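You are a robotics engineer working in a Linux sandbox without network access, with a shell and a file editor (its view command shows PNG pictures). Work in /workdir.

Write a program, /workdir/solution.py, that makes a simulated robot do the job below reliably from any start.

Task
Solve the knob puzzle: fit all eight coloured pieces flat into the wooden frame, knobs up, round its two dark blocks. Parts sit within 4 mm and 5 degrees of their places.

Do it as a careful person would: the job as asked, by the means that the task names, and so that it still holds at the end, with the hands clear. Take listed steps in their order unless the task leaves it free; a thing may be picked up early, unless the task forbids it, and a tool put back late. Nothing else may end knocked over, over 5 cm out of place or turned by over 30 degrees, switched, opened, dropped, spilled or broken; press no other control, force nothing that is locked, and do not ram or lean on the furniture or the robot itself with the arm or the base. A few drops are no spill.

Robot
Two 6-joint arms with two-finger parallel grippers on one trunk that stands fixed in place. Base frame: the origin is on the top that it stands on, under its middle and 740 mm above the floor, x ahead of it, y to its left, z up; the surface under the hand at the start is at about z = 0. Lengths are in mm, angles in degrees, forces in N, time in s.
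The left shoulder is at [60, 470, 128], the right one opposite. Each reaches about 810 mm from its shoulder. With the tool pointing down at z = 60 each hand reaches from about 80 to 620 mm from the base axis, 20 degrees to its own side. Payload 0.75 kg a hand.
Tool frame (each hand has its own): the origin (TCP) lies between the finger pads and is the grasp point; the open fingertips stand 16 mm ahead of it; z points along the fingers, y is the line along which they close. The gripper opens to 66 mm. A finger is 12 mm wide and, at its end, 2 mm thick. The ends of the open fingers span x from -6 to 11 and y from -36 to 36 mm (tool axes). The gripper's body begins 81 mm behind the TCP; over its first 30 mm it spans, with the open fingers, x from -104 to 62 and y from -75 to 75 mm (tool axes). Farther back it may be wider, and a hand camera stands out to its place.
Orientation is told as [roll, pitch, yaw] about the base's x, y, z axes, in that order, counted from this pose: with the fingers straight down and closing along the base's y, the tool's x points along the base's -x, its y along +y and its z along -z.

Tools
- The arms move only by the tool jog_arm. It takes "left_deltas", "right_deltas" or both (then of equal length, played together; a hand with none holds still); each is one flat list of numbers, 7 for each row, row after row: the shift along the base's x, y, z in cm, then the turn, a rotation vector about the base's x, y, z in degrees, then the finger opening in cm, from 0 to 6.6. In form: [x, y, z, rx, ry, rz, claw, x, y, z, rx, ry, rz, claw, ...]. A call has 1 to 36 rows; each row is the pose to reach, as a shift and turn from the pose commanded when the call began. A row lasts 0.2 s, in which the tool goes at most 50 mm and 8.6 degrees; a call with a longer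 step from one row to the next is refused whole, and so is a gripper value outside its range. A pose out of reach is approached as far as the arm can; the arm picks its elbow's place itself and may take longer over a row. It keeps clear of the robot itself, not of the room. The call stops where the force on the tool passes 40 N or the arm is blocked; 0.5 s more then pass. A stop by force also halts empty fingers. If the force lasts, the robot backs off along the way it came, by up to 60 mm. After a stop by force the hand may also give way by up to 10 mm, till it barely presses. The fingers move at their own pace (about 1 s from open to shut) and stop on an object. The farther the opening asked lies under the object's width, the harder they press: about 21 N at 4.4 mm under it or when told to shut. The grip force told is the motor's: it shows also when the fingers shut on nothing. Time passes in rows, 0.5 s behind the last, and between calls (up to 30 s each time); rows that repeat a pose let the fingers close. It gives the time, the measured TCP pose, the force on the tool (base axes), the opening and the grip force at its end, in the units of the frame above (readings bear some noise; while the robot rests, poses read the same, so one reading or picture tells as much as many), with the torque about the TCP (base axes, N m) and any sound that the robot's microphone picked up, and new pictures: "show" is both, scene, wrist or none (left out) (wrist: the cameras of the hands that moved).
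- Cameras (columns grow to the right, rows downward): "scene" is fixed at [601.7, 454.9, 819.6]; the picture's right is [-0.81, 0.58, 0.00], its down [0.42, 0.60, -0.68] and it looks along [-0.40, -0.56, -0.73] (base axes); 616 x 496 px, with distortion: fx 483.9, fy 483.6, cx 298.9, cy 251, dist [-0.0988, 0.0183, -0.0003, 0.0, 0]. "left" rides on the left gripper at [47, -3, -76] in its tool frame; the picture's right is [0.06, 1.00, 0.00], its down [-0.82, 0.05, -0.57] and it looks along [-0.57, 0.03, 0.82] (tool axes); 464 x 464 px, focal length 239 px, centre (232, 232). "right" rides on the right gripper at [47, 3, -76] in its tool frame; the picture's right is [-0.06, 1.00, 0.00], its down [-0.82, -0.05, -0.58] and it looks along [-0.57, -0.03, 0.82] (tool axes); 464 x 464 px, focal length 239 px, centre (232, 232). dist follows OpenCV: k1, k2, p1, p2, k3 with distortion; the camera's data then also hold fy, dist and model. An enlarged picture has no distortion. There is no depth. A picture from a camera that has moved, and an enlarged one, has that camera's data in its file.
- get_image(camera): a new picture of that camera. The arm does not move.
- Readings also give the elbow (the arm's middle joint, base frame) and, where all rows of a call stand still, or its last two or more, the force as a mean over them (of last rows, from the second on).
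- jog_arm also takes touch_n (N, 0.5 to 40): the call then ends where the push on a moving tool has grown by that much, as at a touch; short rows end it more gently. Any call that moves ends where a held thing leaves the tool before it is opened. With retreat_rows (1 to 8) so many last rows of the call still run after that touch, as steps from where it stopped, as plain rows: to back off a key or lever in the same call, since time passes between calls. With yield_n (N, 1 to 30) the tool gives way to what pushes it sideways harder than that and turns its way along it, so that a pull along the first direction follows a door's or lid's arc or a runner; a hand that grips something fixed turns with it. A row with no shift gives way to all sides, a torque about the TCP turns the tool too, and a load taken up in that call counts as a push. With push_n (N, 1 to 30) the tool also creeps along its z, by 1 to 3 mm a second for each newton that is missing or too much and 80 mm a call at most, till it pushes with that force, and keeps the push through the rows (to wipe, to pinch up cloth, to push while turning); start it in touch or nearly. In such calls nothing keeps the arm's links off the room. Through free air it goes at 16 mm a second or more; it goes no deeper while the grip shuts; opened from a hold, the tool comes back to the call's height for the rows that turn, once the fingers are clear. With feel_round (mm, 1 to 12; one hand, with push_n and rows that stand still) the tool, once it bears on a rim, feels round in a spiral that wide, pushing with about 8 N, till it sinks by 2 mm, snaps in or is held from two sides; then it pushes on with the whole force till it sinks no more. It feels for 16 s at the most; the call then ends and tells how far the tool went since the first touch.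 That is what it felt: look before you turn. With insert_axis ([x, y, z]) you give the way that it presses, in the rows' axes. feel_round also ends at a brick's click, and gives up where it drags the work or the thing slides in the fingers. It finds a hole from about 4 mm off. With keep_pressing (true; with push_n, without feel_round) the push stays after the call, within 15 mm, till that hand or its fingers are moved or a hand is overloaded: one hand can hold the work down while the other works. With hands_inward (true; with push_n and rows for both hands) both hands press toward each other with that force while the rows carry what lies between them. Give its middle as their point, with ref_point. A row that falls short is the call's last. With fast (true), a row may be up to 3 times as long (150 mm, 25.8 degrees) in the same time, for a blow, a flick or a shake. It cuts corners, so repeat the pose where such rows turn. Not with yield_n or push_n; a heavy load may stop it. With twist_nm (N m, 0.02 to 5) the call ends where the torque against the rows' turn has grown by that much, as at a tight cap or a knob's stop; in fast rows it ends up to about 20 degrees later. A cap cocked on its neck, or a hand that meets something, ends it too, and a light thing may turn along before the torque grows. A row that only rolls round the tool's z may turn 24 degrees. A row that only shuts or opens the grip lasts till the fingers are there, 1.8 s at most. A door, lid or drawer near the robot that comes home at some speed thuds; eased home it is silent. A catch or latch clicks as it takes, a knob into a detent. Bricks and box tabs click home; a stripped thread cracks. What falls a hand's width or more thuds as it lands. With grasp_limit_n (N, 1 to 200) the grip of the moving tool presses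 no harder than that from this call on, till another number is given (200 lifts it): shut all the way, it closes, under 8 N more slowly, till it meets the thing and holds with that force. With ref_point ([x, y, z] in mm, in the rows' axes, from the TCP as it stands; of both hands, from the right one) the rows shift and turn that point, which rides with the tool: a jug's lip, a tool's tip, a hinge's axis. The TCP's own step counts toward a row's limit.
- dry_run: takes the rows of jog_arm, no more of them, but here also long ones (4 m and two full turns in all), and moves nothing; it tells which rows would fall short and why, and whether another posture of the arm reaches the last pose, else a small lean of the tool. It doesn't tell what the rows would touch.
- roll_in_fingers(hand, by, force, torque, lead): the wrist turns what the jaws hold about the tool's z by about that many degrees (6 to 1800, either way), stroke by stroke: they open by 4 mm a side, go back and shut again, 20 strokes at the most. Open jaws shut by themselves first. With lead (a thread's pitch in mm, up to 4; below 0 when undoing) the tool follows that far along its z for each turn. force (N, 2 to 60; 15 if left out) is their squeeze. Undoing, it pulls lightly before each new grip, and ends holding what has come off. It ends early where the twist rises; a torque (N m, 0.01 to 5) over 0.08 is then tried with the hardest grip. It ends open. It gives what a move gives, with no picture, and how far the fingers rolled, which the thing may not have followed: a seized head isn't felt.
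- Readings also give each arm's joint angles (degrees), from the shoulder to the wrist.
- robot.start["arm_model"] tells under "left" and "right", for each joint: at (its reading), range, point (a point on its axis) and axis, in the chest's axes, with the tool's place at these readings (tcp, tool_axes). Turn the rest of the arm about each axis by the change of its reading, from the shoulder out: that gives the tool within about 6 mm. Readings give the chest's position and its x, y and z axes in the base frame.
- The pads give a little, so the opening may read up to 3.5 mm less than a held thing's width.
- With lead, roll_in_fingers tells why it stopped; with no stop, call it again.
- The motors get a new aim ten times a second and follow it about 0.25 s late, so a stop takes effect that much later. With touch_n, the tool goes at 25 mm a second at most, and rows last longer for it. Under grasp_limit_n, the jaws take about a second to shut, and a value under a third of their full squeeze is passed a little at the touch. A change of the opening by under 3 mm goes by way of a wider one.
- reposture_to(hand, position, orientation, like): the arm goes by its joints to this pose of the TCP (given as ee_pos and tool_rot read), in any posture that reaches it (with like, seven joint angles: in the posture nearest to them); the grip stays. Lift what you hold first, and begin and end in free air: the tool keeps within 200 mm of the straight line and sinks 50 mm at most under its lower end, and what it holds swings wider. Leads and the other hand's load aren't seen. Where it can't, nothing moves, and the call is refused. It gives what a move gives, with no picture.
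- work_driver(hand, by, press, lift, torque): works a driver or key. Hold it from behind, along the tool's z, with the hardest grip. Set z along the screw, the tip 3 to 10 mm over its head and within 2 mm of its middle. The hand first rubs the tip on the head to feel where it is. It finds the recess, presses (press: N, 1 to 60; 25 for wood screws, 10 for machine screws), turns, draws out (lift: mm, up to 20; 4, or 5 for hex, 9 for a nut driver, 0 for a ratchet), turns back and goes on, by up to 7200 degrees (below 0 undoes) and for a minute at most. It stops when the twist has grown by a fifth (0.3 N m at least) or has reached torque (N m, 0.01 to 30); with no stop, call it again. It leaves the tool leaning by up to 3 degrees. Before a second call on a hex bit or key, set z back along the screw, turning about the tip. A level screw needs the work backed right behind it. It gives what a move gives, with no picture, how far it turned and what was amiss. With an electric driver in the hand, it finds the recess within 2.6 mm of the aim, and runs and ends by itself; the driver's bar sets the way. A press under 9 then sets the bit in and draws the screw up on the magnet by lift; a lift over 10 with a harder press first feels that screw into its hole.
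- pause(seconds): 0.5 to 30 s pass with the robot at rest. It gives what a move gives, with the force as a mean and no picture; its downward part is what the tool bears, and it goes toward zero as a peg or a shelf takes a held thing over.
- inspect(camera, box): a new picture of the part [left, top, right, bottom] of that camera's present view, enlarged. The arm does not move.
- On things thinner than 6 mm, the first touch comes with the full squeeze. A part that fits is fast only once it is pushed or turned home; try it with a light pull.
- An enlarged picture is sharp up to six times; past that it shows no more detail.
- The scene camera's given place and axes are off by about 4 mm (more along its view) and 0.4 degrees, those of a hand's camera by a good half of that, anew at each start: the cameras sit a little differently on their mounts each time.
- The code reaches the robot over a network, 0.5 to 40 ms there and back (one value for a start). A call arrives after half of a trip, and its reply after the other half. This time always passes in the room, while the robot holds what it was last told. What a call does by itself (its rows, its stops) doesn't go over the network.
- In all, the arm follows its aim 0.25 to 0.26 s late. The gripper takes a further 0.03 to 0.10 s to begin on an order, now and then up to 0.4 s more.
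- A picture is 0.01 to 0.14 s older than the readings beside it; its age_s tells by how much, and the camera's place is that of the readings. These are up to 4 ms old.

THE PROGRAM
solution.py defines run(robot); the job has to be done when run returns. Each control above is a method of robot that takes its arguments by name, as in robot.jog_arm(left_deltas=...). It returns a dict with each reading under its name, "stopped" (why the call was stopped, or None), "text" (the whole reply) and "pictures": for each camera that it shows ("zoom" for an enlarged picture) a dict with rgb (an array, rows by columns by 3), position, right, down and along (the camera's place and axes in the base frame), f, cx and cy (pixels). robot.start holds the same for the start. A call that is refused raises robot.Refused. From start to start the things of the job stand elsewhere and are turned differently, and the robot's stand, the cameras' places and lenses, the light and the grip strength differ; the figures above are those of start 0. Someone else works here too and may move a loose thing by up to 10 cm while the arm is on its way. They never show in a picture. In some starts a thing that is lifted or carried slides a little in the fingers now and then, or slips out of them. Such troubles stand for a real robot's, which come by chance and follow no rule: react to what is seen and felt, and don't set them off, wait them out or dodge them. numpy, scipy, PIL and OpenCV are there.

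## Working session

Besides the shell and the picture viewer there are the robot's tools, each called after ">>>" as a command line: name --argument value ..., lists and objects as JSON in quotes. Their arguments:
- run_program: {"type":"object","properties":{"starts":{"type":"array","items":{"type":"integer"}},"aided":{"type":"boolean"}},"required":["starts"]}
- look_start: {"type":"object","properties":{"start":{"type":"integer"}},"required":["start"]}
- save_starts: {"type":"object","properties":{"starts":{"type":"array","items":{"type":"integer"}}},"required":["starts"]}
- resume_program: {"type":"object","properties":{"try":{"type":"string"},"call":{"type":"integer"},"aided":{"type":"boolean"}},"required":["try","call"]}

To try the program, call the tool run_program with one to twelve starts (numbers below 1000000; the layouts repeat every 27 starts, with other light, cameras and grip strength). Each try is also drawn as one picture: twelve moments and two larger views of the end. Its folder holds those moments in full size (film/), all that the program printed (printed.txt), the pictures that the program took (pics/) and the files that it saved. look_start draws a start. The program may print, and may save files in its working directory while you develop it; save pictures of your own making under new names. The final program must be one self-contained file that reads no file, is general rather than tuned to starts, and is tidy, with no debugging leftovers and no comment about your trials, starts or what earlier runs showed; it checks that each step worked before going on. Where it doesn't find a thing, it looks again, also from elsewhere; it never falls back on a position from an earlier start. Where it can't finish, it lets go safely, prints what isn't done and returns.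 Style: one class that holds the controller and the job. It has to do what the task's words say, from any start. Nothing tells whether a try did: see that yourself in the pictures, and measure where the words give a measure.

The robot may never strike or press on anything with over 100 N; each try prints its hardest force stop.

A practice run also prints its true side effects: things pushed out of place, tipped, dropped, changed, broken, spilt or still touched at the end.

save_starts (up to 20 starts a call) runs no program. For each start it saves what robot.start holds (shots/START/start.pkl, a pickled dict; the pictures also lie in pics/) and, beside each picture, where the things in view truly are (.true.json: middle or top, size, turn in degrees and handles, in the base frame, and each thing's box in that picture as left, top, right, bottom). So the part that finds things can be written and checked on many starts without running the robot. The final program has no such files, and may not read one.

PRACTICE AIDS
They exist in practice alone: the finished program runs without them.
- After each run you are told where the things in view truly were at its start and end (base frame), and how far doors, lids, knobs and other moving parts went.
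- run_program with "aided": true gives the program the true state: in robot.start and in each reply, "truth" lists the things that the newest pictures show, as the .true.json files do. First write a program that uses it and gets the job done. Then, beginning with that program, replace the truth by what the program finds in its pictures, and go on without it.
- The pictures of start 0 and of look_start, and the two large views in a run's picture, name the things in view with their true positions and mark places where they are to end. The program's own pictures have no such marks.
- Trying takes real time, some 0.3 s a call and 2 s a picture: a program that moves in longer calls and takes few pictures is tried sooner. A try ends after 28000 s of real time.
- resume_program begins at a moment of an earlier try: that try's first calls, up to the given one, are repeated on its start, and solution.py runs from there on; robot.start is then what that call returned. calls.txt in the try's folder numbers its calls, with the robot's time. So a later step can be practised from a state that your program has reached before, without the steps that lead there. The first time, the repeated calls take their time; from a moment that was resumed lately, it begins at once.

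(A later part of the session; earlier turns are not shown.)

```bash
cd /workdir; sed -n 420,860p main.py
```

```text
        """Where the rays through these pixels cross the plane of the fingertips, in tool axes."""
        mount = view.arm.mount
        rays = np.c_[(pixels - view.centre) / view.focal, np.ones(len(pixels))] @ mount[:3, :3].T
        return mount[:3, 3] + rays * (TIP_Z - mount[2, 3]) / np.maximum(rays[:, 2:], 0.05)

    def in_sight(self, view, pixels, border=0):
        """Which pixels lie in the picture and beside the fingers."""
        inside = (pixels >= border).all(1) & (pixels <= view.size - 1 - border).all(1)
        if view.arm:
            x, y, _ = self.at_fingertips(view, pixels).T
            aside = abs(y) - view.opening / 2
            inside &= (x > TIP_CORNER[0] + 3 - 0.28 * aside) | ((aside < -2) & (x > -150))
        return inside

    def from_above(self, view, xs, ys, height):
        """The picture laid onto a level grid, and which of the grid's points it shows."""
        x, y = np.meshgrid(xs, ys)
        pixels = self.project(view, np.c_[x.ravel(), y.ravel(), np.full(x.size, height)])
        grid = pixels.astype(np.float32).reshape(*x.shape, 2)
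        return cv2.remap(view.image, grid, None, cv2.INTER_LINEAR), self.in_sight(view, pixels).reshape(x.shape)

    @staticmethod
    def likeness(kind, colours):
        """How much these colours look like a surface of this kind, from 0 to 1."""
        hue, saturation, value = np.moveaxis(cv2.cvtColor(np.float32(colours), cv2.COLOR_RGB2HSV), 2, 0)
        red, green, blue = np.moveaxis(colours + 0.01, 2, 0)
        if kind == "white":
            return (ramp((0.25 - saturation) / 0.08) * ramp((red / blue - 1.075) / 0.05)
                    * ramp((red / green - 1) / 0.04) * ramp((value - 0.55) / 0.2))
        if kind == "block":
            return ramp(-np.log(value + 0.05))
        middle, spread, palest, deepest = TINTS[kind]
        return (ramp((spread - abs(wrap(hue - middle))) / (0.6 * spread)) * ramp((value - 0.17) / 0.1)
                * ramp((saturation - palest) / 0.14) * ramp((deepest - saturation) / 0.14))

    def find_mount(self, view):
        """Correct the hand camera's place by the corners of the open fingertips in its picture."""
        arm, rays, corners = view.arm, [], []
        brightness = cv2.resize(view.image.max(2), None, fx=3, fy=3, interpolation=cv2.INTER_CUBIC)
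        dark = cv2.morphologyEx(np.uint8(brightness < 0.48), cv2.MORPH_OPEN, np.ones((3, 3)))
        labels = cv2.connectedComponents(dark)[1]
        for side in (-1, 1):
            corner = np.array([TIP_CORNER[0], side * (view.opening / 2 + TIP_CORNER[1]), TIP_Z])
            u, v = 3 * self.project(view, apply(self.tool(view.camera), [corner + (-2, 8 * side, -21)]))[0]
            pixels = (np.argwhere((labels == labels[int(v), int(u)]) & (dark > 0))[:, ::-1] - 1) / 3
            points = self.at_fingertips(view, pixels)
            points = points[norm(points - corner, axis=1) < 14]
            if not len(points):
                return
            reach = points @ (1, -0.8 * side, 0)
            ray = points[reach > reach.max() - 0.2].mean(0) - arm.mount[:3, 3]
            rays.append(np.eye(3) - np.outer(ray, ray) / (ray @ ray))
            corners.append(rays[-1] @ corner)
        position, misfit = np.linalg.lstsq(np.vstack(rays), np.concatenate(corners), rcond=None)[:2]
        if misfit.sum() < 0.35 and norm(position - self.new_arm(view.camera).mount[:3, 3]) < 16:
            arm.mount_samples.append(position)
            arm.mount[:3, 3] = np.median(arm.mount_samples, axis=0)
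            view.pose = self.tool(view.camera) @ arm.mount

    def find_walls(self, view):
        """Find the walls ahead and to the right by the shaded line at their foot."""
        far = np.arange(560, 860, 2)
        for axis, xs, ys in ((0, far, np.arange(-560, 100, 4)), (1, np.arange(200, 600, 4), -far)):
            colours, seen = self.from_above(view, xs, ys, 0)
            shade = np.where(seen, np.log(colours.mean(2) + 0.01), np.nan)
            shade = shade.T if axis else shade
            dip = np.ma.masked_invalid((shade[:, :-12] + shade[:, 12:]) / 2 - shade[:, 6:-6])
            depth = np.ma.median(dip, axis=0).filled(0) * (dip.count(0) > 12)
            if depth.max() > 0.05:
                self.walls.setdefault(axis, far[6 + depth.argmax()])

    # ------------------------------------------------------------------ finding things

    def footprint(self, name, points):
        """The weight with which these points of a thing's own plane speak for it (1) or against it (below 0)."""
        def within(cells):
            return (abs(points[..., None, :] - np.reshape(cells, (-1, 2))).max(-1) < CELL / 2).any(-1)

        if name != "frame":
            return np.float32(within(self.models[name].cells))
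        filled = [cell + self.models[piece].slot[:2, 3] for piece in self.seated for cell in self.models[piece].cells]
        return np.float32((abs(points) < FRAME_OUTER).all(-1) - 3 * within(self.cells_of("block")) - within(filled))

    def search(self, view, name, around, radius, height=0.0, yaw_gap=25):
        """The three flat poses within the radius whose outline best matches the thing's colour in the view."""
        model, pitch = self.models[name], 3.0 if name == "frame" else 2.0
        own = np.arange(-model.radius - 16, model.radius + 16.1, pitch)
        span = np.arange(own[0] - radius, own[-1] + radius, pitch)
        colours, seen = self.from_above(view, around[0] + span, around[1] + span, height + model.top / 2)
        likeness = self.likeness(name, colours)
        seen &= (colours.max(2) > 0.42) | (likeness > 0.5) | (name == "frame")
        evidence = np.float32((2 * likeness - 1) * seen)
        eye = view.pose[:3, 3] - (*around[:2], height)
        grid, slant = np.stack(np.meshgrid(own, own), -1), eye[:2] / eye[2] * model.top / 2
        yaws, scores = np.arange(0, 360, 8), []
        for yaw in yaws:
            axes = lying(0, 0, yaw)[:2, :2]
            weights = sum(self.footprint(name, (grid + side * slant) @ axes + model.middle) for side in (-1, 1))
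            weights = np.clip(weights, -2, 1)
            weights -= 0.6 * (cv2.dilate(weights, np.ones((9, 9))) > 0) * (weights == 0)
            scores.append(cv2.matchTemplate(evidence, np.float32(weights / abs(weights).sum()), cv2.TM_CCORR))
        scores, best = np.array(scores), []
        while len(best) < 3 and scores.max() > 0.08:
            turn, row, column = np.unravel_index(scores.argmax(), scores.shape)
            middle = around[:2] + pitch * np.array([column, row]) - radius
            best.append(lying(*middle, yaws[turn], height) @ pose((*-model.middle, 0)))
            scores[abs(wrap(yaws - yaws[turn])) <= yaw_gap,
                   max(0, row - 25):row + 25, max(0, column - 25):column + 25] = -1
        return best

    @staticmethod
    def hidden(boxes, knob, place, eye, points, reach=0.995):
        """Which lines of sight from the eye to these points cut the boxes or the knob of a thing at this place."""
        back = inv(place)
        origin = apply(back, eye)
        rays = apply(back, points) - origin + 1e-9
        times = (boxes[None] - origin) / rays[:, None, None]
        enter, leave = times.min(2).max(2), times.max(2).min(2)
        cut = ((enter < leave) & (enter < reach)).any(1)
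        if knob:
            limits = np.sort((np.array([PIECE_TOP, KNOB_TOP]) - origin[2]) / rays[:, 2:], axis=1)
            time = np.clip(-(rays[:, :2] @ origin[:2]) / (rays[:, :2] ** 2).sum(1), *limits.T)
            cut |= (norm(origin[:2] + time[:, None] * rays[:, :2], axis=1) < KNOB_RADIUS + 1) & (time < reach)
        return cut

    def outline(self, view, name, place, others):
        """The visible outline of a thing, or of the frame with its pieces: kinds, points, normals, pixels per mm.

        The near sides of a piece mirror what stands by, so each point comes twice: on the whole body's outline
        and on its top's. Pieces that are sunk in the frame, among dark gaps, form kinds of their own.
        """
        parts = {name: place}
        if name == "frame":
            parts.update({piece: place @ seat for piece, seat in self.seated.items()})
        eye, found, things = view.pose[:3, 3], [], {**others, **parts}
        for part, where in parts.items():
            model, origin = self.models[part], apply(inv(where), eye)
            sunk = bool(model.knob and "frame" in things and tilt_of(where) < 15 and all(
                abs(apply(inv(things["frame"]), where[:3, 3])) < (*FRAME_INNER, FRAME_TOP - 2)))
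            for kind, feet, normals, profile in model.edges:
                facing = ((origin[:2] - feet) * normals).sum(1, keepdims=True)
                bulge = (profile[:, 0] - facing) / (origin[2] - profile[:, 1])
                corners = (profile[first + bulge[:, first:].argmax(1)] for first in (0, int(model.knob)))
                pairs = np.stack([apply(where, np.c_[feet + normals * at[:, :1], at[:, 1]]) for at in corners], 1)
                points, outward = pairs[:, int(sunk)], normals @ where[:3, :2].T
                inside, outside = points - 1.2 * outward, points + (0.3 if model.knob else 3) * outward
                pixels = self.project(view, points)
                clear = (self.in_sight(view, pixels, 6)
                         & ~self.hidden(model.boxes, model.knob, where, eye, points + 1.2 * outward, 1 if sunk else 9)
                         & ~self.hidden(model.boxes[:0], model.knob, where, eye, inside))
                for other, there in things.items():
                    if other != part and clear.any():
                        cut = self.hidden(self.models[other].boxes, other != "frame", there, eye,
                                          np.vstack([inside, outside]))
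                        clear &= ~cut.reshape(2, -1).any(0)
                along = self.project(view, points + np.cross(where[:3, 2], outward)) - pixels
                across = along[:, ::-1] * (-1, 1) / (norm(along, axis=1, keepdims=True) + 1e-9)
                scale = ((self.project(view, points + outward) - pixels) * across).sum(1)
                columns = (np.full(len(points), "sunk " * sunk + kind), apply(inv(place), pairs),
                           across * np.sign(scale)[:, None], abs(scale))
                found.append([column[clear] for column in columns])
        return [np.concatenate(column) for column in zip(*found)]

    def find_edges(self, view, kind, pixels, normals, reach):
        """How far along their normals the edges lie from these pixels; infinitely far where there is none."""
        offsets = np.arange(-reach - 4, reach + 4.1, 0.5)
        colours = 0
        for aside in (-1.5, 0, 1.5):
            grid = (pixels + aside * normals[:, ::-1] * (-1, 1))[:, None] + offsets[:, None] * normals[:, None]
            colours += cv2.remap(view.image, np.float32(grid), None, cv2.INTER_LINEAR,
                                 borderMode=cv2.BORDER_REPLICATE) / 3
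        step = np.clip(np.arange(3, -3.1, -0.5), -1, 1)[None] / 5.5
        likeness, value = self.likeness(kind.split()[-1], colours), colours.max(2)
        if kind.startswith("sunk"):
            likeness *= ramp((value / ((likeness * value).max(1, keepdims=True) + 0.01) - 0.48) / 0.3)
        strength = cv2.filter2D(likeness, -1, step, borderType=cv2.BORDER_REPLICATE)
        if kind == "block":
            strength *= 2.5 * self.likeness("frame", np.roll(colours, -6, 1))
        rows = np.arange(len(pixels))
        index = 8 + (strength * np.exp(-0.35 * (offsets / reach) ** 2))[:, 8:-8].argmax(1)
        found = strength[rows, index] > 0.35
        if kind.startswith("sunk"):
            window = likeness[rows[:, None], index[:, None] + np.arange(-4, 5)]
            return np.where(found, offsets[index] + window.sum(1) / (window.max(1) + 1e-6) / 2 - 2.25, np.inf)
        for _ in range(2):
            window = colours[rows[:, None], index[:, None] + np.arange(-5, 6)]
            window -= window[:, -1:].copy()
            share = (window * window[:, :1]).sum((1, 2)) / ((window[:, 0] ** 2).sum(1) + 1e-6)
            edge = offsets[index] + share / 2 - 2.75
            index = np.clip(index + np.clip(np.round(2 * (edge - offsets[index])), -2, 2).astype(int),
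                            5, len(offsets) - 6)
        return np.where(found & (abs(edge - offsets[index]) < 1.5), edge, np.inf)

    @staticmethod
    def sensitivity(view, place, points, normals):
        """How these outline points move along their normals in the picture as the thing shifts and turns."""
        seen = inv(view.pose) @ place
        local = apply(seen, points)
        slope = np.c_[normals, -(normals * local[:, :2]).sum(1) / local[:, 2]] * view.focal[0] / local[:, 2:]
        slope = slope @ seen[:3, :3]
        return np.c_[slope, np.radians(np.cross(points, slope))]

    def match_edges(self, view, name, place, others, reach):
        """Pair a thing's outline with the view's edges that lie within reach of it."""
        kinds, pairs, normals, scale = self.outline(view, name, place, others)
        unit, twofold = np.median(np.r_[scale, 1]), norm(pairs[:, 0] - pairs[:, 1], axis=1) > 1
        pixels = self.project(view, apply(place, pairs.reshape(-1, 3))).reshape(-1, 2, 2)
        edges, slack = np.full((len(pairs), 2), np.inf), np.zeros(len(pairs))
        for kind in set(kinds):
            slack[kinds == kind] = max(1, 0.4 * unit) * (1.7 if kind.startswith("sunk") else 1)
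            for column, some in enumerate((kinds == kind, (kinds == kind) & twofold)):
                if some.any():
                    edges[some, column] = self.find_edges(view, kind, pixels[some, column], normals[some],
                                                          max(2, round(reach * unit)))
        choice = np.arange(len(pairs)), (abs(edges) + (0, 0.2 * unit)).argmin(1)
        found = np.isfinite(edges[choice])
        return SimpleNamespace(view=view, points=pairs[choice], normals=normals, found=found, slack=slack, unit=unit,
                               targets=pixels[choice] + np.where(found, edges[choice], 0)[:, None] * normals)

    def converge(self, views, name, place, guess, doubt, others, reaches):
        """Draw a thing's outline from this place onto the edges in the views, and rate the match."""
        prior = np.diag(1 / np.square(np.array(doubt, float)))
        for reach in reaches:
            matches = [self.match_edges(view, name, place, others, reach) for view in views]
            if sum(len(match.points) for match in matches) < 8:
                return SimpleNamespace(place=guess, share=0.0, count=0, score=0.0, doubt=np.array(doubt))
            for width in reach / 2.0 ** np.arange(1, 6):
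                drift = inv(guess) @ place
                system, pull, misfit = prior, -prior @ np.r_[drift[:3, 3], turn_of(drift)], []
                for match in matches:
                    pixels = self.project(match.view, apply(place, match.points))
                    misses = ((match.targets - pixels) * match.normals).sum(1)
                    slopes = self.sensitivity(match.view, place, match.points, match.normals)
                    spread = np.maximum(0.6 * match.slack, width * match.unit)
                    weights = match.found / (1 + (misses / spread) ** 2) ** 2 / (1.2 * match.slack) ** 2
                    system, pull = system + slopes.T @ (slopes * weights[:, None]), pull + slopes.T @ (weights * misses)
                    misfit = np.r_[misfit, np.where(match.found, abs(misses) / match.slack, 9)]
                change = np.linalg.solve(system, pull)
                place = place @ pose(change[:3], change[3:])
        share = (misfit < 1).mean()
        return SimpleNamespace(place=place, share=share, count=(misfit < 1).sum(),
                               score=share * np.exp(-misfit ** 2).sum(), doubt=np.sqrt(np.diag(inv(system))))

    def fit(self, views, name, guess, doubt, others=None, reaches=(6, 4, 2.5, 1.5, 1)):
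        """Fit a thing's outline to the views, from a guess with this doubt in each of its six axes."""
        fits = []
        for x, y in ((0, 0), (1, 0), (-1, 0), (0, 1), (0, -1)):
            start = guess @ pose(0.7 * reaches[0] * np.array([x, y, 0]))
            fits.append(self.converge(views, name, start, guess, doubt, others or {}, reaches))
            if fits[-1].share > 0.9:
                break
        return max(fits, key=lambda fit: fit.score)

    def refit(self, views, name, guess, doubt, others=None):
        """Fit a piece near a guess, or freely tilted and raised where that matches clearly better."""
        near = self.fit(views, name, guess, doubt, others)
        free = self.fit(views, name, guess, np.maximum(doubt, (6, 6, 8, 8, 8, 10)), others, (10, 6, 4, 2.5, 1.5, 1))
        return free if free.score > 1.3 * near.score + 3 else near

    def tilt_doubt(self, view):
        """By how much a view's tilt may be wrong: the wrist's readings err more as the tool leans."""
        if not view.arm:
            return 0.4
        return view.arm.tilt_doubt + (180 - tilt_of(self.tool(view.camera))) / 15

    def locate(self, view, name, around, radius, heights=(0,), others=None):
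        """The best fit of a thing that lies within the radius of a point, or None."""
        guesses = [guess for height in heights for guess in self.search(view, name, around, radius, height)]
        if name in self.places:
            guesses.append(self.places[name] if tilt_of(self.places[name]) > 8 else levelled(self.places[name]))
        tilt, fit = self.tilt_doubt(view), self.fit if name == "frame" else self.refit
        fits = [fit([view], name, guess, (20, 20, 8 if view.arm else 1, tilt, tilt, 10), others) for guess in guesses]
        best = max(fits, key=lambda fit: fit.score, default=None)
        return best if best and best.share > 0.55 and best.count > (80 if name == "frame" else 25) else None

    def silhouette(self, name, place, eye, grid):
        """Where a piece shows its body (1) and its knob (2) when it is cast from the eye onto a level grid."""
        rays = apply(place, self.models[name].solids) - eye
        points = (eye[:2] + rays[..., :2] * (SEATED_TOP - eye[2]) / rays[..., 2:] - grid[:, 0]) / np.diff(grid)[:, 0]
        *body, knob = (cv2.convexHull(solid) for solid in np.int32(16 * points))
        layers = [(hull, 1) for hull in body] + [(knob, 2)]
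        mask = np.zeros((grid.shape[1],) * 2, np.uint8)
        for hull, label in layers[::1 if (eye - place[:3, 3]) @ place[:3, 2] > PIECE_TOP else -1]:
            cv2.fillConvexPoly(mask, hull, label, shift=4)
        return mask

    def locate_fallen(self, views, name, around):
        """The pose, however tilted, in which a piece near a point best covers its colour in two views, or None."""
        model, grid = self.models[name], around[:2, None] + np.arange(-150, 150, 3)
        patches = sum(cv2.GaussianBlur(self.likeness(name, colours) * seen, None, 5)
                      for colours, seen in (self.from_above(view, *grid, SEATED_TOP) for view in views))
        if np.max(patches) < 0.2:
            return None
        spot = grid[(0, 1), np.unravel_index(patches.argmax(), patches.shape)[::-1]]
        grid = spot[:, None] + np.arange(-90, 90, 1.25)
        evidence = [[(2 * self.likeness(kind, colours) - 1) * seen for kind in (name, "frame")]
                    for colours, seen in (self.from_above(view, *grid, SEATED_TOP) for view in views)]

        def rated(place):
            score = 40 * min(0, apply(place, model.solids)[..., 2].min() + 6)
            for view, (body, knob) in zip(views, evidence):
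                mask = self.silhouette(name, place, view.pose[:3, 3], grid)
                score += body[mask == 1].sum() + 0.5 * knob[mask == 2].sum()
            return score, place

        chance, middle = np.random.default_rng(self.tries[name]), pose((*model.middle, PIECE_TOP / 2))
        turns = [*Rotation.random(476, chance).as_rotvec(degrees=True), *((0, 0, yaw) for yaw in range(0, 360, 10))]
        climbers = [rated(pose((*spot, SEATED_TOP), turn) @ inv(middle)) for turn in turns]
        for spread in np.geomspace(8, 0.7, 8):
            for index in np.arange(4000) % len(climbers):
                step = pose(*chance.normal(0, (spread, 2 * spread), (3, 2)).T * chance.random())
                rival = rated(climbers[index][1] @ middle @ step @ inv(middle))
                climbers[index] = max(climbers[index], rival, key=FIRST)
            climbers = sorted(climbers, key=FIRST)[len(climbers) // 2:]
        score, place = climbers[-1]
        return place if score > 400 else None

    # ------------------------------------------------------------------ planning

    def middle_of(self, name):
        return apply(self.places[name], (*self.models[name].middle, 0))

    def slot_of(self, name):
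        return self.places["frame"] @ self.models[name].slot

    def on_frame(self, name):
        """Whether a loose piece may lie on the frame or in it."""
        local = apply(inv(self.places["frame"]), self.middle_of(name))
        return (abs(local[:2]) < np.add(FRAME_OUTER, 20)).all()

    def wall(self, axis):
        """How far the room surely extends ahead (axis 0) or to the right (axis 1)."""
        return max(self.walls.get(axis, 0) - 20, self.extent[axis])

    def clearance(self, hand, tool):
        """The least distance from the arm to the walls, the camera mast, the things and the next workplace."""
        points, joints = apply(tool, HAND_POINTS), self.joints_for(hand, tool)
        x, y, z = points.T
        gaps = [self.wall(0) - x, self.wall(1) + y, np.hypot(x + 10, y) - np.where(z < 110, 55, 30),
                z - np.where(y > 60, 35, 12), np.maximum(400 - x, self.extent[2] + 120 - y)]
        for name in self.places:
            aside = norm(points[:, :2] - self.middle_of(name)[:2], axis=1) - self.models[name].radius
            gaps.append(np.maximum(aside, z - (40 if name == "frame" else KNOB_TOP)))
        upper_arm = apply(pose(SHOULDERS[hand], (0, 0, joints[0])) @ pose(turn=(0, joints[1], 0)), UPPER_ARM_POINTS)
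        return min(np.min(gaps), self.wall(1) + 5 + upper_arm[:, 1].min())

    @staticmethod
    def leeway(hand, tool):
        """About how far the hand is from the zone round its arm's foot that the robot keeps it out of."""
        points = apply(tool, np.vstack([HAND_POINTS, FINGER_POINTS]))
        zone = np.clip(110 - 3 * (points[:, 2] - 85), 42, 110)
        return (norm(points[:, :2] - SHOULDERS[hand][:2], axis=1) - zone).min()

    def strain(self, hand, tool):
        """How awkward a pose is for an arm: 0 is at ease, infinite is out of bounds."""
        joints = self.joints_for(hand, tool)
        span = norm(tool[:3, 3] - HAND_LENGTH * tool[:3, 2] - SHOULDERS[hand])
        room = min((joints - JOINT_LOW).min(), (JOINT_HIGH - joints).min())
        if span > 599 or room < 0:
            return np.inf
        clear, leeway = self.clearance(hand, tool), self.leeway(hand, tool)
        if clear < 5 or leeway < -20:
            return np.inf
        return max(0, span - 555) / 25 + max(0, 10 - room) / 12 + max(0, 40 - clear) / 15 + max(0, 20 - leeway) / 8

    def reachable(self, hand, tools):
        """Whether the robot itself finds a path through these poses free."""
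        picked = tools[::-1][::len(tools) // 30 + 1][::-1]
        rows = self.rows(hand, [self.forward(hand, self.joints_for(hand, tool)) for tool in picked])
        return "fall short" not in self.robot.dry_run(**{hand + "_deltas": rows})["text"]

    def can_reach(self, hand, tool):
        """Whether the robot itself lets the hand come down to this pose."""
        return self.reachable(hand, self.leg(hand, self.tool(hand), raised(tool, 90), 60, arc=True) + [tool])

    def routes(self, hand, start, goal, step):
        """Paths between two raised poses: straight, round the shoulder, or turning where there is room."""
        yield self.leg(hand, start, goal, step)
        yield self.leg(hand, start, goal, step, arc=True)
        for x, y in ((360, 200), (280, 250), (400, 330)):
            hub = np.array([x, -y if hand == "right" else y - 120, max(start[2, 3], goal[2, 3])])
            stops = [start, self.swung(hand, start, hub), self.swung(hand, goal, hub), goal]
            yield [tool for a, b in zip(stops, stops[1:]) for tool in self.leg(hand, a, b, step)]

    def swung(self, hand, place, position):
        """The pose moved to a position and turned along with the arm's direction."""
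        turn = self.heading(hand, position) - self.heading(hand, place[:3, 3])
        return pose(position, (0, 0, turn)) @ pose(-place[:3, 3]) @ place

    def travel(self, hand, goal):
        """Go to a raised pose by the easiest free route."""
        arm, start = self.arms[hand], self.tool(hand)
        options = []
        for path in self.routes(hand, start, goal, 28 if arm.held else 40):
            joints = np.array([self.joints_for(hand, tool) for tool in path])
            outside = np.maximum(JOINT_LOW - joints, joints - JOINT_HIGH).max()
            cramped = 40 - min(min(self.clearance(hand, tool), self.leeway(hand, tool) + 15) for tool in path)
            cost = max(0, cramped) + 10 * max(0, outside - 3) + len(path) / 10
            options.append((cost, path, joints))
        for _, path, joints in sorted(options, key=FIRST):
            if self.reachable(hand, path):
                return self.follow(hand, joints)
        raise RuntimeError(f"the {hand} hand has no free route")

    @staticmethod
    def grasp_pose(yaw, lean):
        """The tool's pose on a piece: pads on the knob, fingertips just above the piece's top."""
        height = PIECE_TOP + 4 + 7 * np.cos(np.radians(lean)) + 5 * abs(np.sin(np.radians(lean)))
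        return pose((0, 0, height), (0, 0, yaw)) @ pose(turn=(0, lean, 0)) @ TOOL_DOWN @ pose((-PAD_X, 0, 7 - TIP_Z))

    @staticmethod
    def inset(hand, place):
        """The shift of a grasp that takes a knob right beside the arm's foot with the pads' inner edge."""
        outward = (place[:3, 3] - SHOULDERS[hand]) * (1, 1, 0)
        return pose(np.clip(138 - norm(outward), 0, 5) * outward / norm(outward) @ place[:3, :3])

    def blur(self, name, grasp):
        """How loosely the hand camera would see a piece against its slot when it is held with this grasp."""
        arm, slot = self.arms["right"], self.models[name].slot
        others = {"frame": np.eye(4), name: raised(slot, HOVER), **self.seated}
        view = SimpleNamespace(arm=arm, opening=2 * KNOB_RADIUS, pose=others[name] @ grasp @ arm.mount,
                               size=np.array([464, 464]), focal=np.full(2, 240.0), centre=np.full(2, 232.0))
        variance = 0
        for thing, origin in (("frame", slot[:3, 3]), (name, np.zeros(3))):
            _, pairs, normals, _ = self.outline(view, thing, others[thing], others)
            slopes = self.sensitivity(view, others[thing] @ pose(origin), pairs[:, 0] - origin, normals)
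            spread = np.diag(inv(slopes.T @ slopes + np.diag([0.2, 0.2, 0.5, 4, 4, 0.5])))
            variance += spread @ (1, 1, 0, 0, 0, 0.5)
        return np.sqrt(variance)

    def lookout(self, hand, tool):
        """The pose to look from before a grasp: back along the fingers, or straight above it in a tight spot."""
        back = tool @ pose((0, 0, -75))
        return back if self.clearance(hand, back) > 25 else raised(tool, 75)

    def effort(self, hand, place, grasp):
        """How awkward it is to take or leave a piece at this place with this grasp."""
        tool, worst = place @ grasp, 0
        for stop in (tool, raised(tool, CARRY_HEIGHT), self.lookout(hand, tool)):
            if np.isfinite(worst):
                worst = max(worst, self.strain(hand, stop))
```

```bash
cd /workdir; sed -n 860,1331p main.py
```

```text
                worst = max(worst, self.strain(hand, stop))
        return 2 * worst

    def dislike(self, name, hand, yaw, lean):
        """The cost of a grasp for its lean, and for being like one that has failed."""
        failures = sum(other[:2] == (name, hand) and abs(wrap(other[2] - yaw)) < 40 for other in self.setbacks)
        return abs(lean) / (16 if lean > 0 else 10) + 1.5 * failures

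    def insertions(self, name):
        """The grasps with which the right hand can put a piece into its slot, easiest first: cost, yaw, lean."""
        options = sorted((self.effort("right", self.slot_of(name), self.grasp_pose(yaw, lean))
                          + 1.5 * self.dislike(name, "right", yaw, lean), yaw, lean)
                         for yaw, lean in itertools.product(GRASP_YAWS, GRASP_LEANS))
        if np.isinf(options[0][0]):
            raise RuntimeError(f"the {name} piece's slot is out of reach")
        return sorted((cost + min(6.0, 3 * self.blur(name, self.grasp_pose(yaw, lean))), yaw, lean)
                      for cost, yaw, lean in options if cost < options[0][0] + 7)

    def plan_grasp(self, name):
        """The best hand and grasp for a piece, and whether the piece can then go straight into the frame."""
        place, insertions = self.places[name], self.insertions(name)
        squarely = not self.inset("right", place)[:3, 3].any()
        options = [(cost, "right", yaw, lean, True) for cost, yaw, lean in insertions if squarely]
        options += [(insertions[0][0] + (5 if hand == "right" else 6) + self.dislike(name, hand, yaw, lean),
                     hand, yaw, lean, False)
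                    for hand, yaw, lean in itertools.product(self.arms, GRASP_YAWS, GRASP_LEANS)]
        plans = []
        for cost, hand, yaw, lean, direct in options:
            grasp = self.inset(hand, place) @ self.grasp_pose(yaw, lean)
            cost += self.effort(hand, place, grasp) + 6 * abs((place @ grasp)[2, 1])
            if np.isfinite(cost):
                plans.append(SimpleNamespace(hand=hand, yaw=yaw, grasp=grasp, direct=direct, cost=cost))
        if not plans:
            raise RuntimeError(f"the {name} piece is out of reach")
        plans.sort(key=lambda plan: plan.cost)
        for plan in plans[:80]:
            self.park(OTHER[plan.hand])
            stops = [place, self.slot_of(name)] if plan.direct else [place]
            if all(self.can_reach(plan.hand, stop @ plan.grasp) for stop in stops):
                return plan
        return plans[0]

    def free_spot(self, hand):
        """A place on the bare table for the held piece, from which the right hand best takes it to its slot."""
        arm, model = self.arms[hand], self.models[self.arms[hand].held]
        now, spots = self.held_at(hand), []
        for x, y in itertools.product(range(130, int(self.wall(0)) - 60, 20),
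                                      range(int(min(40, self.extent[2])), 60 - int(self.wall(1)), -20)):
            middle, out = np.array([x, y, 0.0]), norm((x, y) - SHOULDERS["right"][:2])
            gap = min(norm(middle - self.middle_of(other)) - self.models[other].radius for other in self.places)
            if gap > model.radius + 12 and out > 180:
                spot = levelled(self.swung(hand, now, middle))
                cost = (max(0, 100 - gap) / 25 + max(0, out - 500, 280 - out) / 25 + norm(middle - now[:3, 3]) / 300
                        + max(0, x + 170 - self.wall(0), 170 - y - self.wall(1)) / 25)
                spots.append((cost + min(12, self.effort(hand, spot @ pose((*-model.middle, 0)), inv(arm.grip))),
                              cost, spot))
        insertions, options = self.insertions(arm.held)[:12], []
        for _, cost, spot in sorted(spots, key=FIRST)[:12]:
            for turn in range(-180, 180, 20):
                place = spot @ lying(0, 0, turn) @ pose((*-model.middle, 0))
                total = cost + abs(turn) / 200 + self.effort(hand, place, inv(arm.grip))
                if np.isfinite(total):
                    onward = min(more + self.effort("right", place, self.grasp_pose(yaw, lean))
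                                 for more, yaw, lean in insertions)
                    options.append((total + min(onward, insertions[0][0] + 7), place))
        if not options:
            raise RuntimeError("there is no free spot on the table")
        return min(options, key=FIRST)[1]

    # ------------------------------------------------------------------ looking round

    def remember(self, name, place):
        """Note where a thing lies; the free part of the table is at least that large."""
        self.places[name] = place
        self.last_seen[name] = self.middle_of(name)
        (x, y, _), margin = self.middle_of(name), 90 if name == "frame" else 40
        self.extent = np.maximum(self.extent, (x + margin, margin - y, y))

    def rise(self, hand):
        """Back a hand out of the things on the table."""
        tool = self.tool(hand)
        if tool[2, 3] < TRAVEL_HEIGHT - 20:
            self.move(hand, tool @ pose((0, 0, (tool[2, 3] - TRAVEL_HEIGHT) / -tool[2, 2])), 20)

    def park(self, hand):
        """Raise a hand and take it out of the way."""
        if not self.arms[hand].parked:
            self.rise(hand)
            self.travel(hand, self.upright(hand, PARKING[hand]))
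            self.anchor(hand)
            self.arms[hand].parked = True

    def upright(self, hand, position):
        """The tool pointing down at this position, with the wrist unturned."""
        return pose(position, (0, 0, self.heading(hand, np.array(position)))) @ TOOL_DOWN

    def go_to(self, hand, goal):
        """Take the open hand to a raised pose, with the other one out of the way."""
        self.park(OTHER[hand])
        self.rise(hand)
        self.set_claw(hand, WIDE)
        self.travel(hand, goal)

    def look_from(self, hand, goal):
        """A picture from a hand at this pose, which also corrects its camera's place."""
        self.go_to(hand, goal)
        view = self.view(hand)
        self.find_mount(view)
        return view

    def scan(self, view, names):
        """Look for these things all over a view, and return those that were not found."""
        missing = []
        for name in names:
            for guess in self.search(view, name, np.array([360.0, -240.0]), 420, yaw_gap=180):
                middle = apply(guess, (*self.models[name].middle, 0))
                fit = self.locate(self.zoom(view, guess, self.models[name]), name, middle, 30)
                if fit:
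                    self.remember(name, levelled(fit.place))
                    break
            else:
                missing.append(name)
        return missing

    def search_table(self, names):
        """Look for these things from several places, with the hand cameras and past the moved arms."""
        for hand, x, y in LOOKOUTS:
            goal = self.upright(hand, (x, y, 250))
            if names and np.isfinite(self.strain(hand, goal)):
                names = self.scan(self.look_from(hand, goal), names)
                names = self.scan(self.view("scene"), names)

    def unseated(self):
        return [name for name in PIECES if name not in self.seated]

    def survey(self):
        """Find the frame and the loose pieces afresh, with the arms out of the way."""
        for hand in self.arms:
            self.park(hand)
        view = self.view("scene")
        self.find_walls(view)
        self.places = {}
        if "frame" in self.scan(view, ["frame"] + self.unseated()):
            self.search_table(["frame"])
        if "frame" not in self.places:
            raise RuntimeError("the frame is not to be seen")

    def in_frame(self, but=None):
        """The poses of the frame and of the pieces seated in it."""
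        frame = self.places["frame"]
        return {"frame": frame, **{name: frame @ seat for name, seat in self.seated.items() if name != but}}

    def level_on(self, view, frame):
        """Correct the right wrist's readings so that the frame lies level, and note where the frame then is."""
        arm, seen = self.arms["right"], inv(view.pose) @ frame
        arm.lean += apply(lying(0, 0, -self.heading("right", self.tool("right")[:3, 3])),
                          turn_of(levelled(frame) @ inv(frame)))
        view.pose = self.tool("right") @ arm.mount
        self.places["frame"] = view.pose @ seen

    def frame_view(self, stop):
        """An enlarged view of the frame from the right hand at this pose, which also corrects the wrist's readings."""
        arm, frame, view = self.arms["right"], self.places["frame"], self.look_from("right", stop)
        fit = self.locate(view, "frame", frame[:2, 3], 130)
        if not fit or norm((fit.place - frame)[:2, 3]) > 40:
            raise RuntimeError("the frame is not where it was")
        view = self.zoom(view, fit.place, self.models["frame"])
        fit = self.fit([view], "frame", fit.place, (5, 5, 5, 2, 2, 2), reaches=(3, 2, 1))
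        spin = wrap(yaw_of(frame) - yaw_of(fit.place))
        if arm.tilt_doubt > 1 and abs(spin) < 10:
            arm.spin -= spin
        arm.tilt_doubt = 0.6
        self.level_on(view, fit.place)
        return view

    def overlooks(self, position):
        """Two poses from which the right hand best looks down at a position; none if it is out of reach."""
        now, options = yaw_of(self.tool("right") @ TOOL_DOWN), [(np.inf, [])]
        for turn, lean in itertools.product(range(-180, 180, 20), (0, 12, -12, 24, -24)):
            middle = lying(*position[:2], now + turn) @ pose(turn=(0, lean, 0)) @ TOOL_DOWN
            stops = [middle @ pose(offset) for offset in OVERLOOKS]
            strain = max(self.strain("right", stop) for stop in stops)
            options.append((abs(lean) / 10 + abs(turn) / 200 + strain, stops))
        return min(options, key=FIRST)[1]

    def overview(self):
        """Measure the frame and the pieces in it from two places above it."""
        views, from_frame = [], []
        for stop in self.overlooks(self.middle_of("frame")):
            views.append(self.frame_view(stop))
            from_frame.append(inv(self.places["frame"]) @ views[-1].pose)
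        if not views:
            raise RuntimeError("the frame is out of reach")
        for view, camera in zip(views, from_frame):
            view.pose = self.places["frame"] @ camera
        self.audit(views)

    def out_of_slot(self, name, place):
        """How far the cells of a piece at this place lie beside their slot, and above it, at the most."""
        cells = np.c_[self.models[name].cells, np.zeros(5)]
        offsets = apply(inv(self.slot_of(name)) @ place, cells) - cells
        return norm(offsets[:, :2], axis=1).max(), offsets[:, 2].max()

    def seat_of(self, views, name):
        """A piece's pose in the frame if the views show it flat in its slot, else None."""
        others = self.in_frame(but=name)
        flat = self.fit(views, name, self.slot_of(name), (2, 2, 0.05, 0.05, 0.05, 2), others, (3, 2, 1))
        free = self.fit(views, name, flat.place, (4, 4, 6, 6, 6, 3), others, (4, 3, 2, 1))
        lifted = self.out_of_slot(name, free.place)[1] > 3.5 and free.score > 1.4 * flat.score
        if flat.share > 0.7 and self.out_of_slot(name, flat.place)[0] < 3.2 and not lifted:
            return inv(self.places["frame"]) @ flat.place
        return None

    def audit(self, views):
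        """Tell from views of the frame which pieces are seated, and where others lie on it.

        While a loose piece lies on the frame, it may hide those that were confirmed before; they are judged later.
        """
        seats = {name: self.seat_of(views, name) for name in PIECES if name not in self.places or self.on_frame(name)}
        self.places = {name: place for name, place in self.places.items() if name not in seats}
        for name in sorted(seats, key=lambda name: name in self.confirmed):
            covered = any(self.on_frame(other) for other in PIECES if other in self.places)
            if seats[name] is not None:
                self.seated[name] = seats[name]
                self.confirmed.add(name)
            elif not (covered and name in self.confirmed):
                self.seated.pop(name, None)
                self.confirmed.discard(name)
                place = self.locate_fallen(views, name, self.middle_of("frame"))
                if place is not None:
                    self.remember(name, place)

    def examine(self, name):
        """Look from two places at where a piece last was, to find it however it lies."""
        if name in self.last_seen:
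            views = [self.look_from("right", stop) for stop in self.overlooks(self.last_seen[name])]
            place = self.locate_fallen(views, name, self.last_seen[name])
            if place is not None:
                self.remember(name, place)
        if name not in self.places:
            raise RuntimeError(f"the {name} piece is not to be seen")

    # ------------------------------------------------------------------ handling a piece

    def pick(self, name, plan):
        """Grip a piece by its knob and lift it. False if it lay elsewhere than planned."""
        hand, arm = plan.hand, self.arms[plan.hand]
        planned, middle = self.places[name], self.middle_of(name)
        heights, others = ((0, FRAME_FLOOR, SEATED_TOP), self.in_frame()) if self.on_frame(name) else ((0,), None)
        view = self.look_from(hand, self.lookout(hand, planned @ plan.grasp))
        fit = self.locate(view, name, middle, 120, heights, others)
        if not fit:
            raise RuntimeError(f"the {name} piece is not where it was")
        self.remember(name, fit.place)
        change = inv(planned) @ fit.place
        if (norm(change[:2, 3]) > 35 or abs(yaw_of(change)) > 20 or np.isinf(self.effort(hand, fit.place, plan.grasp))
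                or not self.can_reach(hand, fit.place @ plan.grasp)):
            return False
        arm.claw = NARROW
        for gap in (32, 14):
            goal = fit.place @ plan.grasp @ pose((0, 0, -gap))
            self.move(hand, goal)
            self.settle(hand, goal, (0, 0, 0), 2.0)
            view = self.view(hand, HAND_ZOOM)
            tilt = self.tilt_doubt(view)
            guess, tilt = (levelled(fit.place), tilt) if tilt_of(fit.place) < 2.5 + tilt else (fit.place, 5)
            fit = self.refit([view], name, guess, (8, 8, 5, tilt, tilt, 5), others)
            if fit.share < 0.5:
                raise RuntimeError(f"the {name} piece was lost from sight")
            self.remember(name, fit.place)
        self.move(hand, fit.place @ plan.grasp)
        self.settle(hand, fit.place @ plan.grasp, (0, 0, 0), 1.2)
        self.set_claw(hand, SHUT)
        arm.held, arm.grasp, arm.grip = name, plan.grasp, inv(self.tool(hand)) @ self.places.pop(name)
        arm.origin = raised(levelled(fit.place), CARRY_HEIGHT) @ plan.grasp
        self.check_grip(hand, self.view(hand, HAND_ZOOM), others)
        self.move(hand, raised(self.tool(hand), 20), 8)
        self.move(hand, arm.origin, 15)
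        return True

    def holds(self, hand):
        return self.arms[hand].held and 6 < self.arms[hand].opening < 16

    def held_at(self, hand):
        return self.tool(hand) @ self.arms[hand].grip

    def feel_grip(self, hand):
        if not self.holds(hand):
            raise RuntimeError(f"the {self.arms[hand].held} piece's knob is not between the fingers")

    def check_grip(self, hand, view, others=None):
        """Measure how the held piece sits in the fingers."""
        arm = self.arms[hand]
        self.feel_grip(hand)
        fit = self.refit([view], arm.held, self.held_at(hand), (2, 2, 0.7, 0.7, 0.7, 3), others)
        grip = inv(self.tool(hand)) @ fit.place
        if fit.share < 0.5 or tilt_of(grip @ arm.grasp) > 10:
            raise RuntimeError(f"the {arm.held} piece is not seen upright in the fingers")
        arm.grip = grip

    def lower(self, hand, place, start, end, lag=4.0):
        """Lower the held piece in short steps from one height over a place to another, or until it lags behind."""
        arm = self.arms[hand]
        point = apply(arm.grip, (*self.models[arm.held].middle, 0))
        for aim in np.linspace(start, end, int((start - end) / 2.8) + 2)[1:]:
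            self.trim(hand, raised(place, aim) @ inv(arm.grip), point, learn=False)
            if apply(self.tool(hand), point)[2] - place[2, 3] > aim + lag:
                return

    def release(self, hand):
        """Stop pressing, open the fingers and draw them back from the knob."""
        arm = self.arms[hand]
        self.follow(hand, [arm.joints], learn=False)
        self.set_claw(hand, NARROW)
        if arm.held:
            self.last_seen[arm.held], arm.held = self.held_at(hand)[:3, 3], None
        self.move(hand, self.tool(hand) @ pose((0, 0, -30)))

    def put_down(self, hand):
        """Set the held piece on a free spot of the table."""
        arm, spot = self.arms[hand], self.free_spot(hand)
        self.travel(hand, raised(spot, CARRY_HEIGHT) @ inv(arm.grip))
        self.feel_grip(hand)
        self.move(hand, raised(spot, 14) @ inv(arm.grip), learn=False)
        self.lower(hand, spot, 14, -20)
        self.remember(arm.held, levelled(self.held_at(hand)))
        self.release(hand)

    def sight(self, name, first=False):
        """Look at the held piece and at the frame below it. Return the slot's pose."""
        view = self.view("right")
        self.check_grip("right", view, self.in_frame())
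        tilt = self.tilt_doubt(view)
        doubt, reaches = (((8, 8, 5, tilt, tilt, 3), (9, 6, 4, 2.5, 1.5, 1)) if first
                          else ((3, 3, 1.5, 0.3, 0.3, 1), (4, 2.5, 1.5, 1)))
        fit = self.fit([view], "frame", levelled(self.places["frame"]), doubt, {name: self.held_at("right")}, reaches)
        if fit.share < 0.55 or fit.doubt[:2].max() > 1:
            raise RuntimeError("the frame is not where it was")
        self.level_on(view, fit.place)
        return self.slot_of(name)

    def line_up(self, slot, height, tolerance):
        """Bring the held piece to this height over its slot."""
        arm = self.arms["right"]
        goal = raised(slot, height) @ inv(arm.grip)
        if np.isinf(self.strain("right", goal)):
            raise RuntimeError(f"the {arm.held} piece has slid too far in the fingers")
        self.move("right", goal, 8)
        self.settle("right", goal, apply(arm.grip, (*self.models[arm.held].middle, 0)), tolerance)

    def insert(self, name):
        """Carry the held piece over its slot, line it up by sight, lower it, and let go once it is seen to be in."""
        arm = self.arms["right"]
        self.travel("right", raised(self.slot_of(name), APPROACH) @ inv(arm.grip))
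        self.line_up(self.sight(name, first=True), APPROACH - 8, 1.2)
        self.line_up(self.sight(name), HOVER + 5, 1.0)
        for _ in range(3):
            slot, height = self.sight(name), HOVER
            self.line_up(slot, height, 0.5)
            for lag in (4.0, 6.5):
                self.lower("right", slot, height, 2.5 - lag, lag)
                slot = self.sight(name)
                aside, height = self.out_of_slot(name, self.held_at("right"))
                if height < 5:
                    self.release("right")
                    self.seated[name] = self.models[name].slot
                    return
                if aside > 2 or tilt_of(self.held_at("right")) > 2.5:
                    break
            lift = HOVER + 5 - (self.held_at("right") - slot)[2, 3]
            self.move("right", raised(self.tool("right"), lift), 8, learn=False)
        raise RuntimeError(f"the {name} piece does not go in")

    def topple(self, name):
        """Push a piece that stands on its edge over onto its underside, with the tips of the shut fingers."""
        place = self.places[name]
        if tilt_of(place) > 120:
            raise RuntimeError(f"the {name} piece lies upside down")
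        faces = apply(place, np.c_[self.models[name].cells, np.full(5, PIECE_TOP)])
        touch = self.upright("right", faces[faces[:, 2].argmax()] + (0, 0, TIP_Z + 2))
        start, end = (pose((*gap * place[:2, 2], 0)) @ touch for gap in (32, -22))
        if np.isinf(self.strain("right", start) + self.strain("right", end)):
            raise RuntimeError(f"the {name} piece stands on its edge out of reach")
        self.go_to("right", raised(start, 60))
        self.set_claw("right", SHUT)
        self.move("right", start)
        self.settle("right", start, (0, 0, 0), 2.0)
        self.move("right", end, 4, learn=False)
        self.survey()

    def handle(self, name):
        """Bring a piece into its slot, by way of a free spot on the table where one grasp will not do."""
        self.tries[name] += 1
        if self.tries[name] > 1 or name not in self.places or tilt_of(self.places[name]) > 1:
            self.examine(name)
        if tilt_of(self.places[name]) > 65:
            return self.topple(name)
        for _ in range(6):
            plan = self.plan_grasp(name)
            self.setbacks.append((name, plan.hand, plan.yaw))
            if self.pick(name, plan):
                if plan.direct:
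                    return self.insert(name)
                self.put_down(plan.hand)
                self.setbacks.pop()

    # ------------------------------------------------------------------ the job

    def urgency(self, name):
        """Pieces on the frame come first, from the top down; awkward, far and unseen ones come last."""
        if name not in self.places:
            return -2 - self.tries[name]
        far = norm(self.middle_of(name) - SHOULDERS["right"]) > 580
        above = 3 + self.middle_of(name)[2] / 8 if self.on_frame(name) else 0
        return above - 0.5 * far - self.tries[name]

    def advance(self):
        """Check the frame, then seat one more piece. True once all of them are seen to be seated."""
        self.overview()
        if not self.unseated():
            return True
        self.search_table([name for name in self.unseated() if name not in self.places])
        self.handle(max(self.unseated(), key=self.urgency))
        return False

    def let_go(self, hand):
        """Empty a hand where it is, setting down what it holds."""
        arm = self.arms[hand]
        if self.holds(hand):
            place = levelled(self.held_at(hand))
            self.lower(hand, place, 0, -20 - place[2, 3])
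        if arm.held or arm.claw == SHUT:
            self.release(hand)

    def recover(self):
        """After a failed step, put a held piece back on the table and look at everything anew."""
        for hand, arm in self.arms.items():
            origin, arm.origin, arm.bias = arm.origin, None, np.zeros(6)
            if self.holds(hand) and origin is not None:
                self.move(hand, raised(self.tool(hand), max(0, (origin - self.tool(hand))[2, 3] + 10)))
                self.travel(hand, origin)
                self.scan(self.view("scene"), list(self.places))
                self.put_down(hand)
            self.let_go(hand)
        self.survey()

    def solve(self):
        """Seat the pieces one by one, starting over from a fresh look whenever a step fails."""
        fresh, done = False, False
        for _ in range(ROUNDS):
            try:
                if not fresh:
                    self.recover()
                fresh, done = True, self.advance()
            except Exception as failure:
                print(f"Looking again, since {failure}.")
                fresh = False
            if done:
                break
        for hand, step in itertools.product(self.arms, (self.let_go, self.park)):
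            try:
                step(hand)
            except Exception as failure:
                print(f"Not done: clearing the {hand} hand, since {failure}.")
        if done:
            print("All eight pieces are seated.")
        else:
            print("Not done: " + (", ".join(f"seating {name}" for name in self.unseated()) or "the last check") + ".")


def run(robot):
    KnobPuzzle(robot).solve()
```

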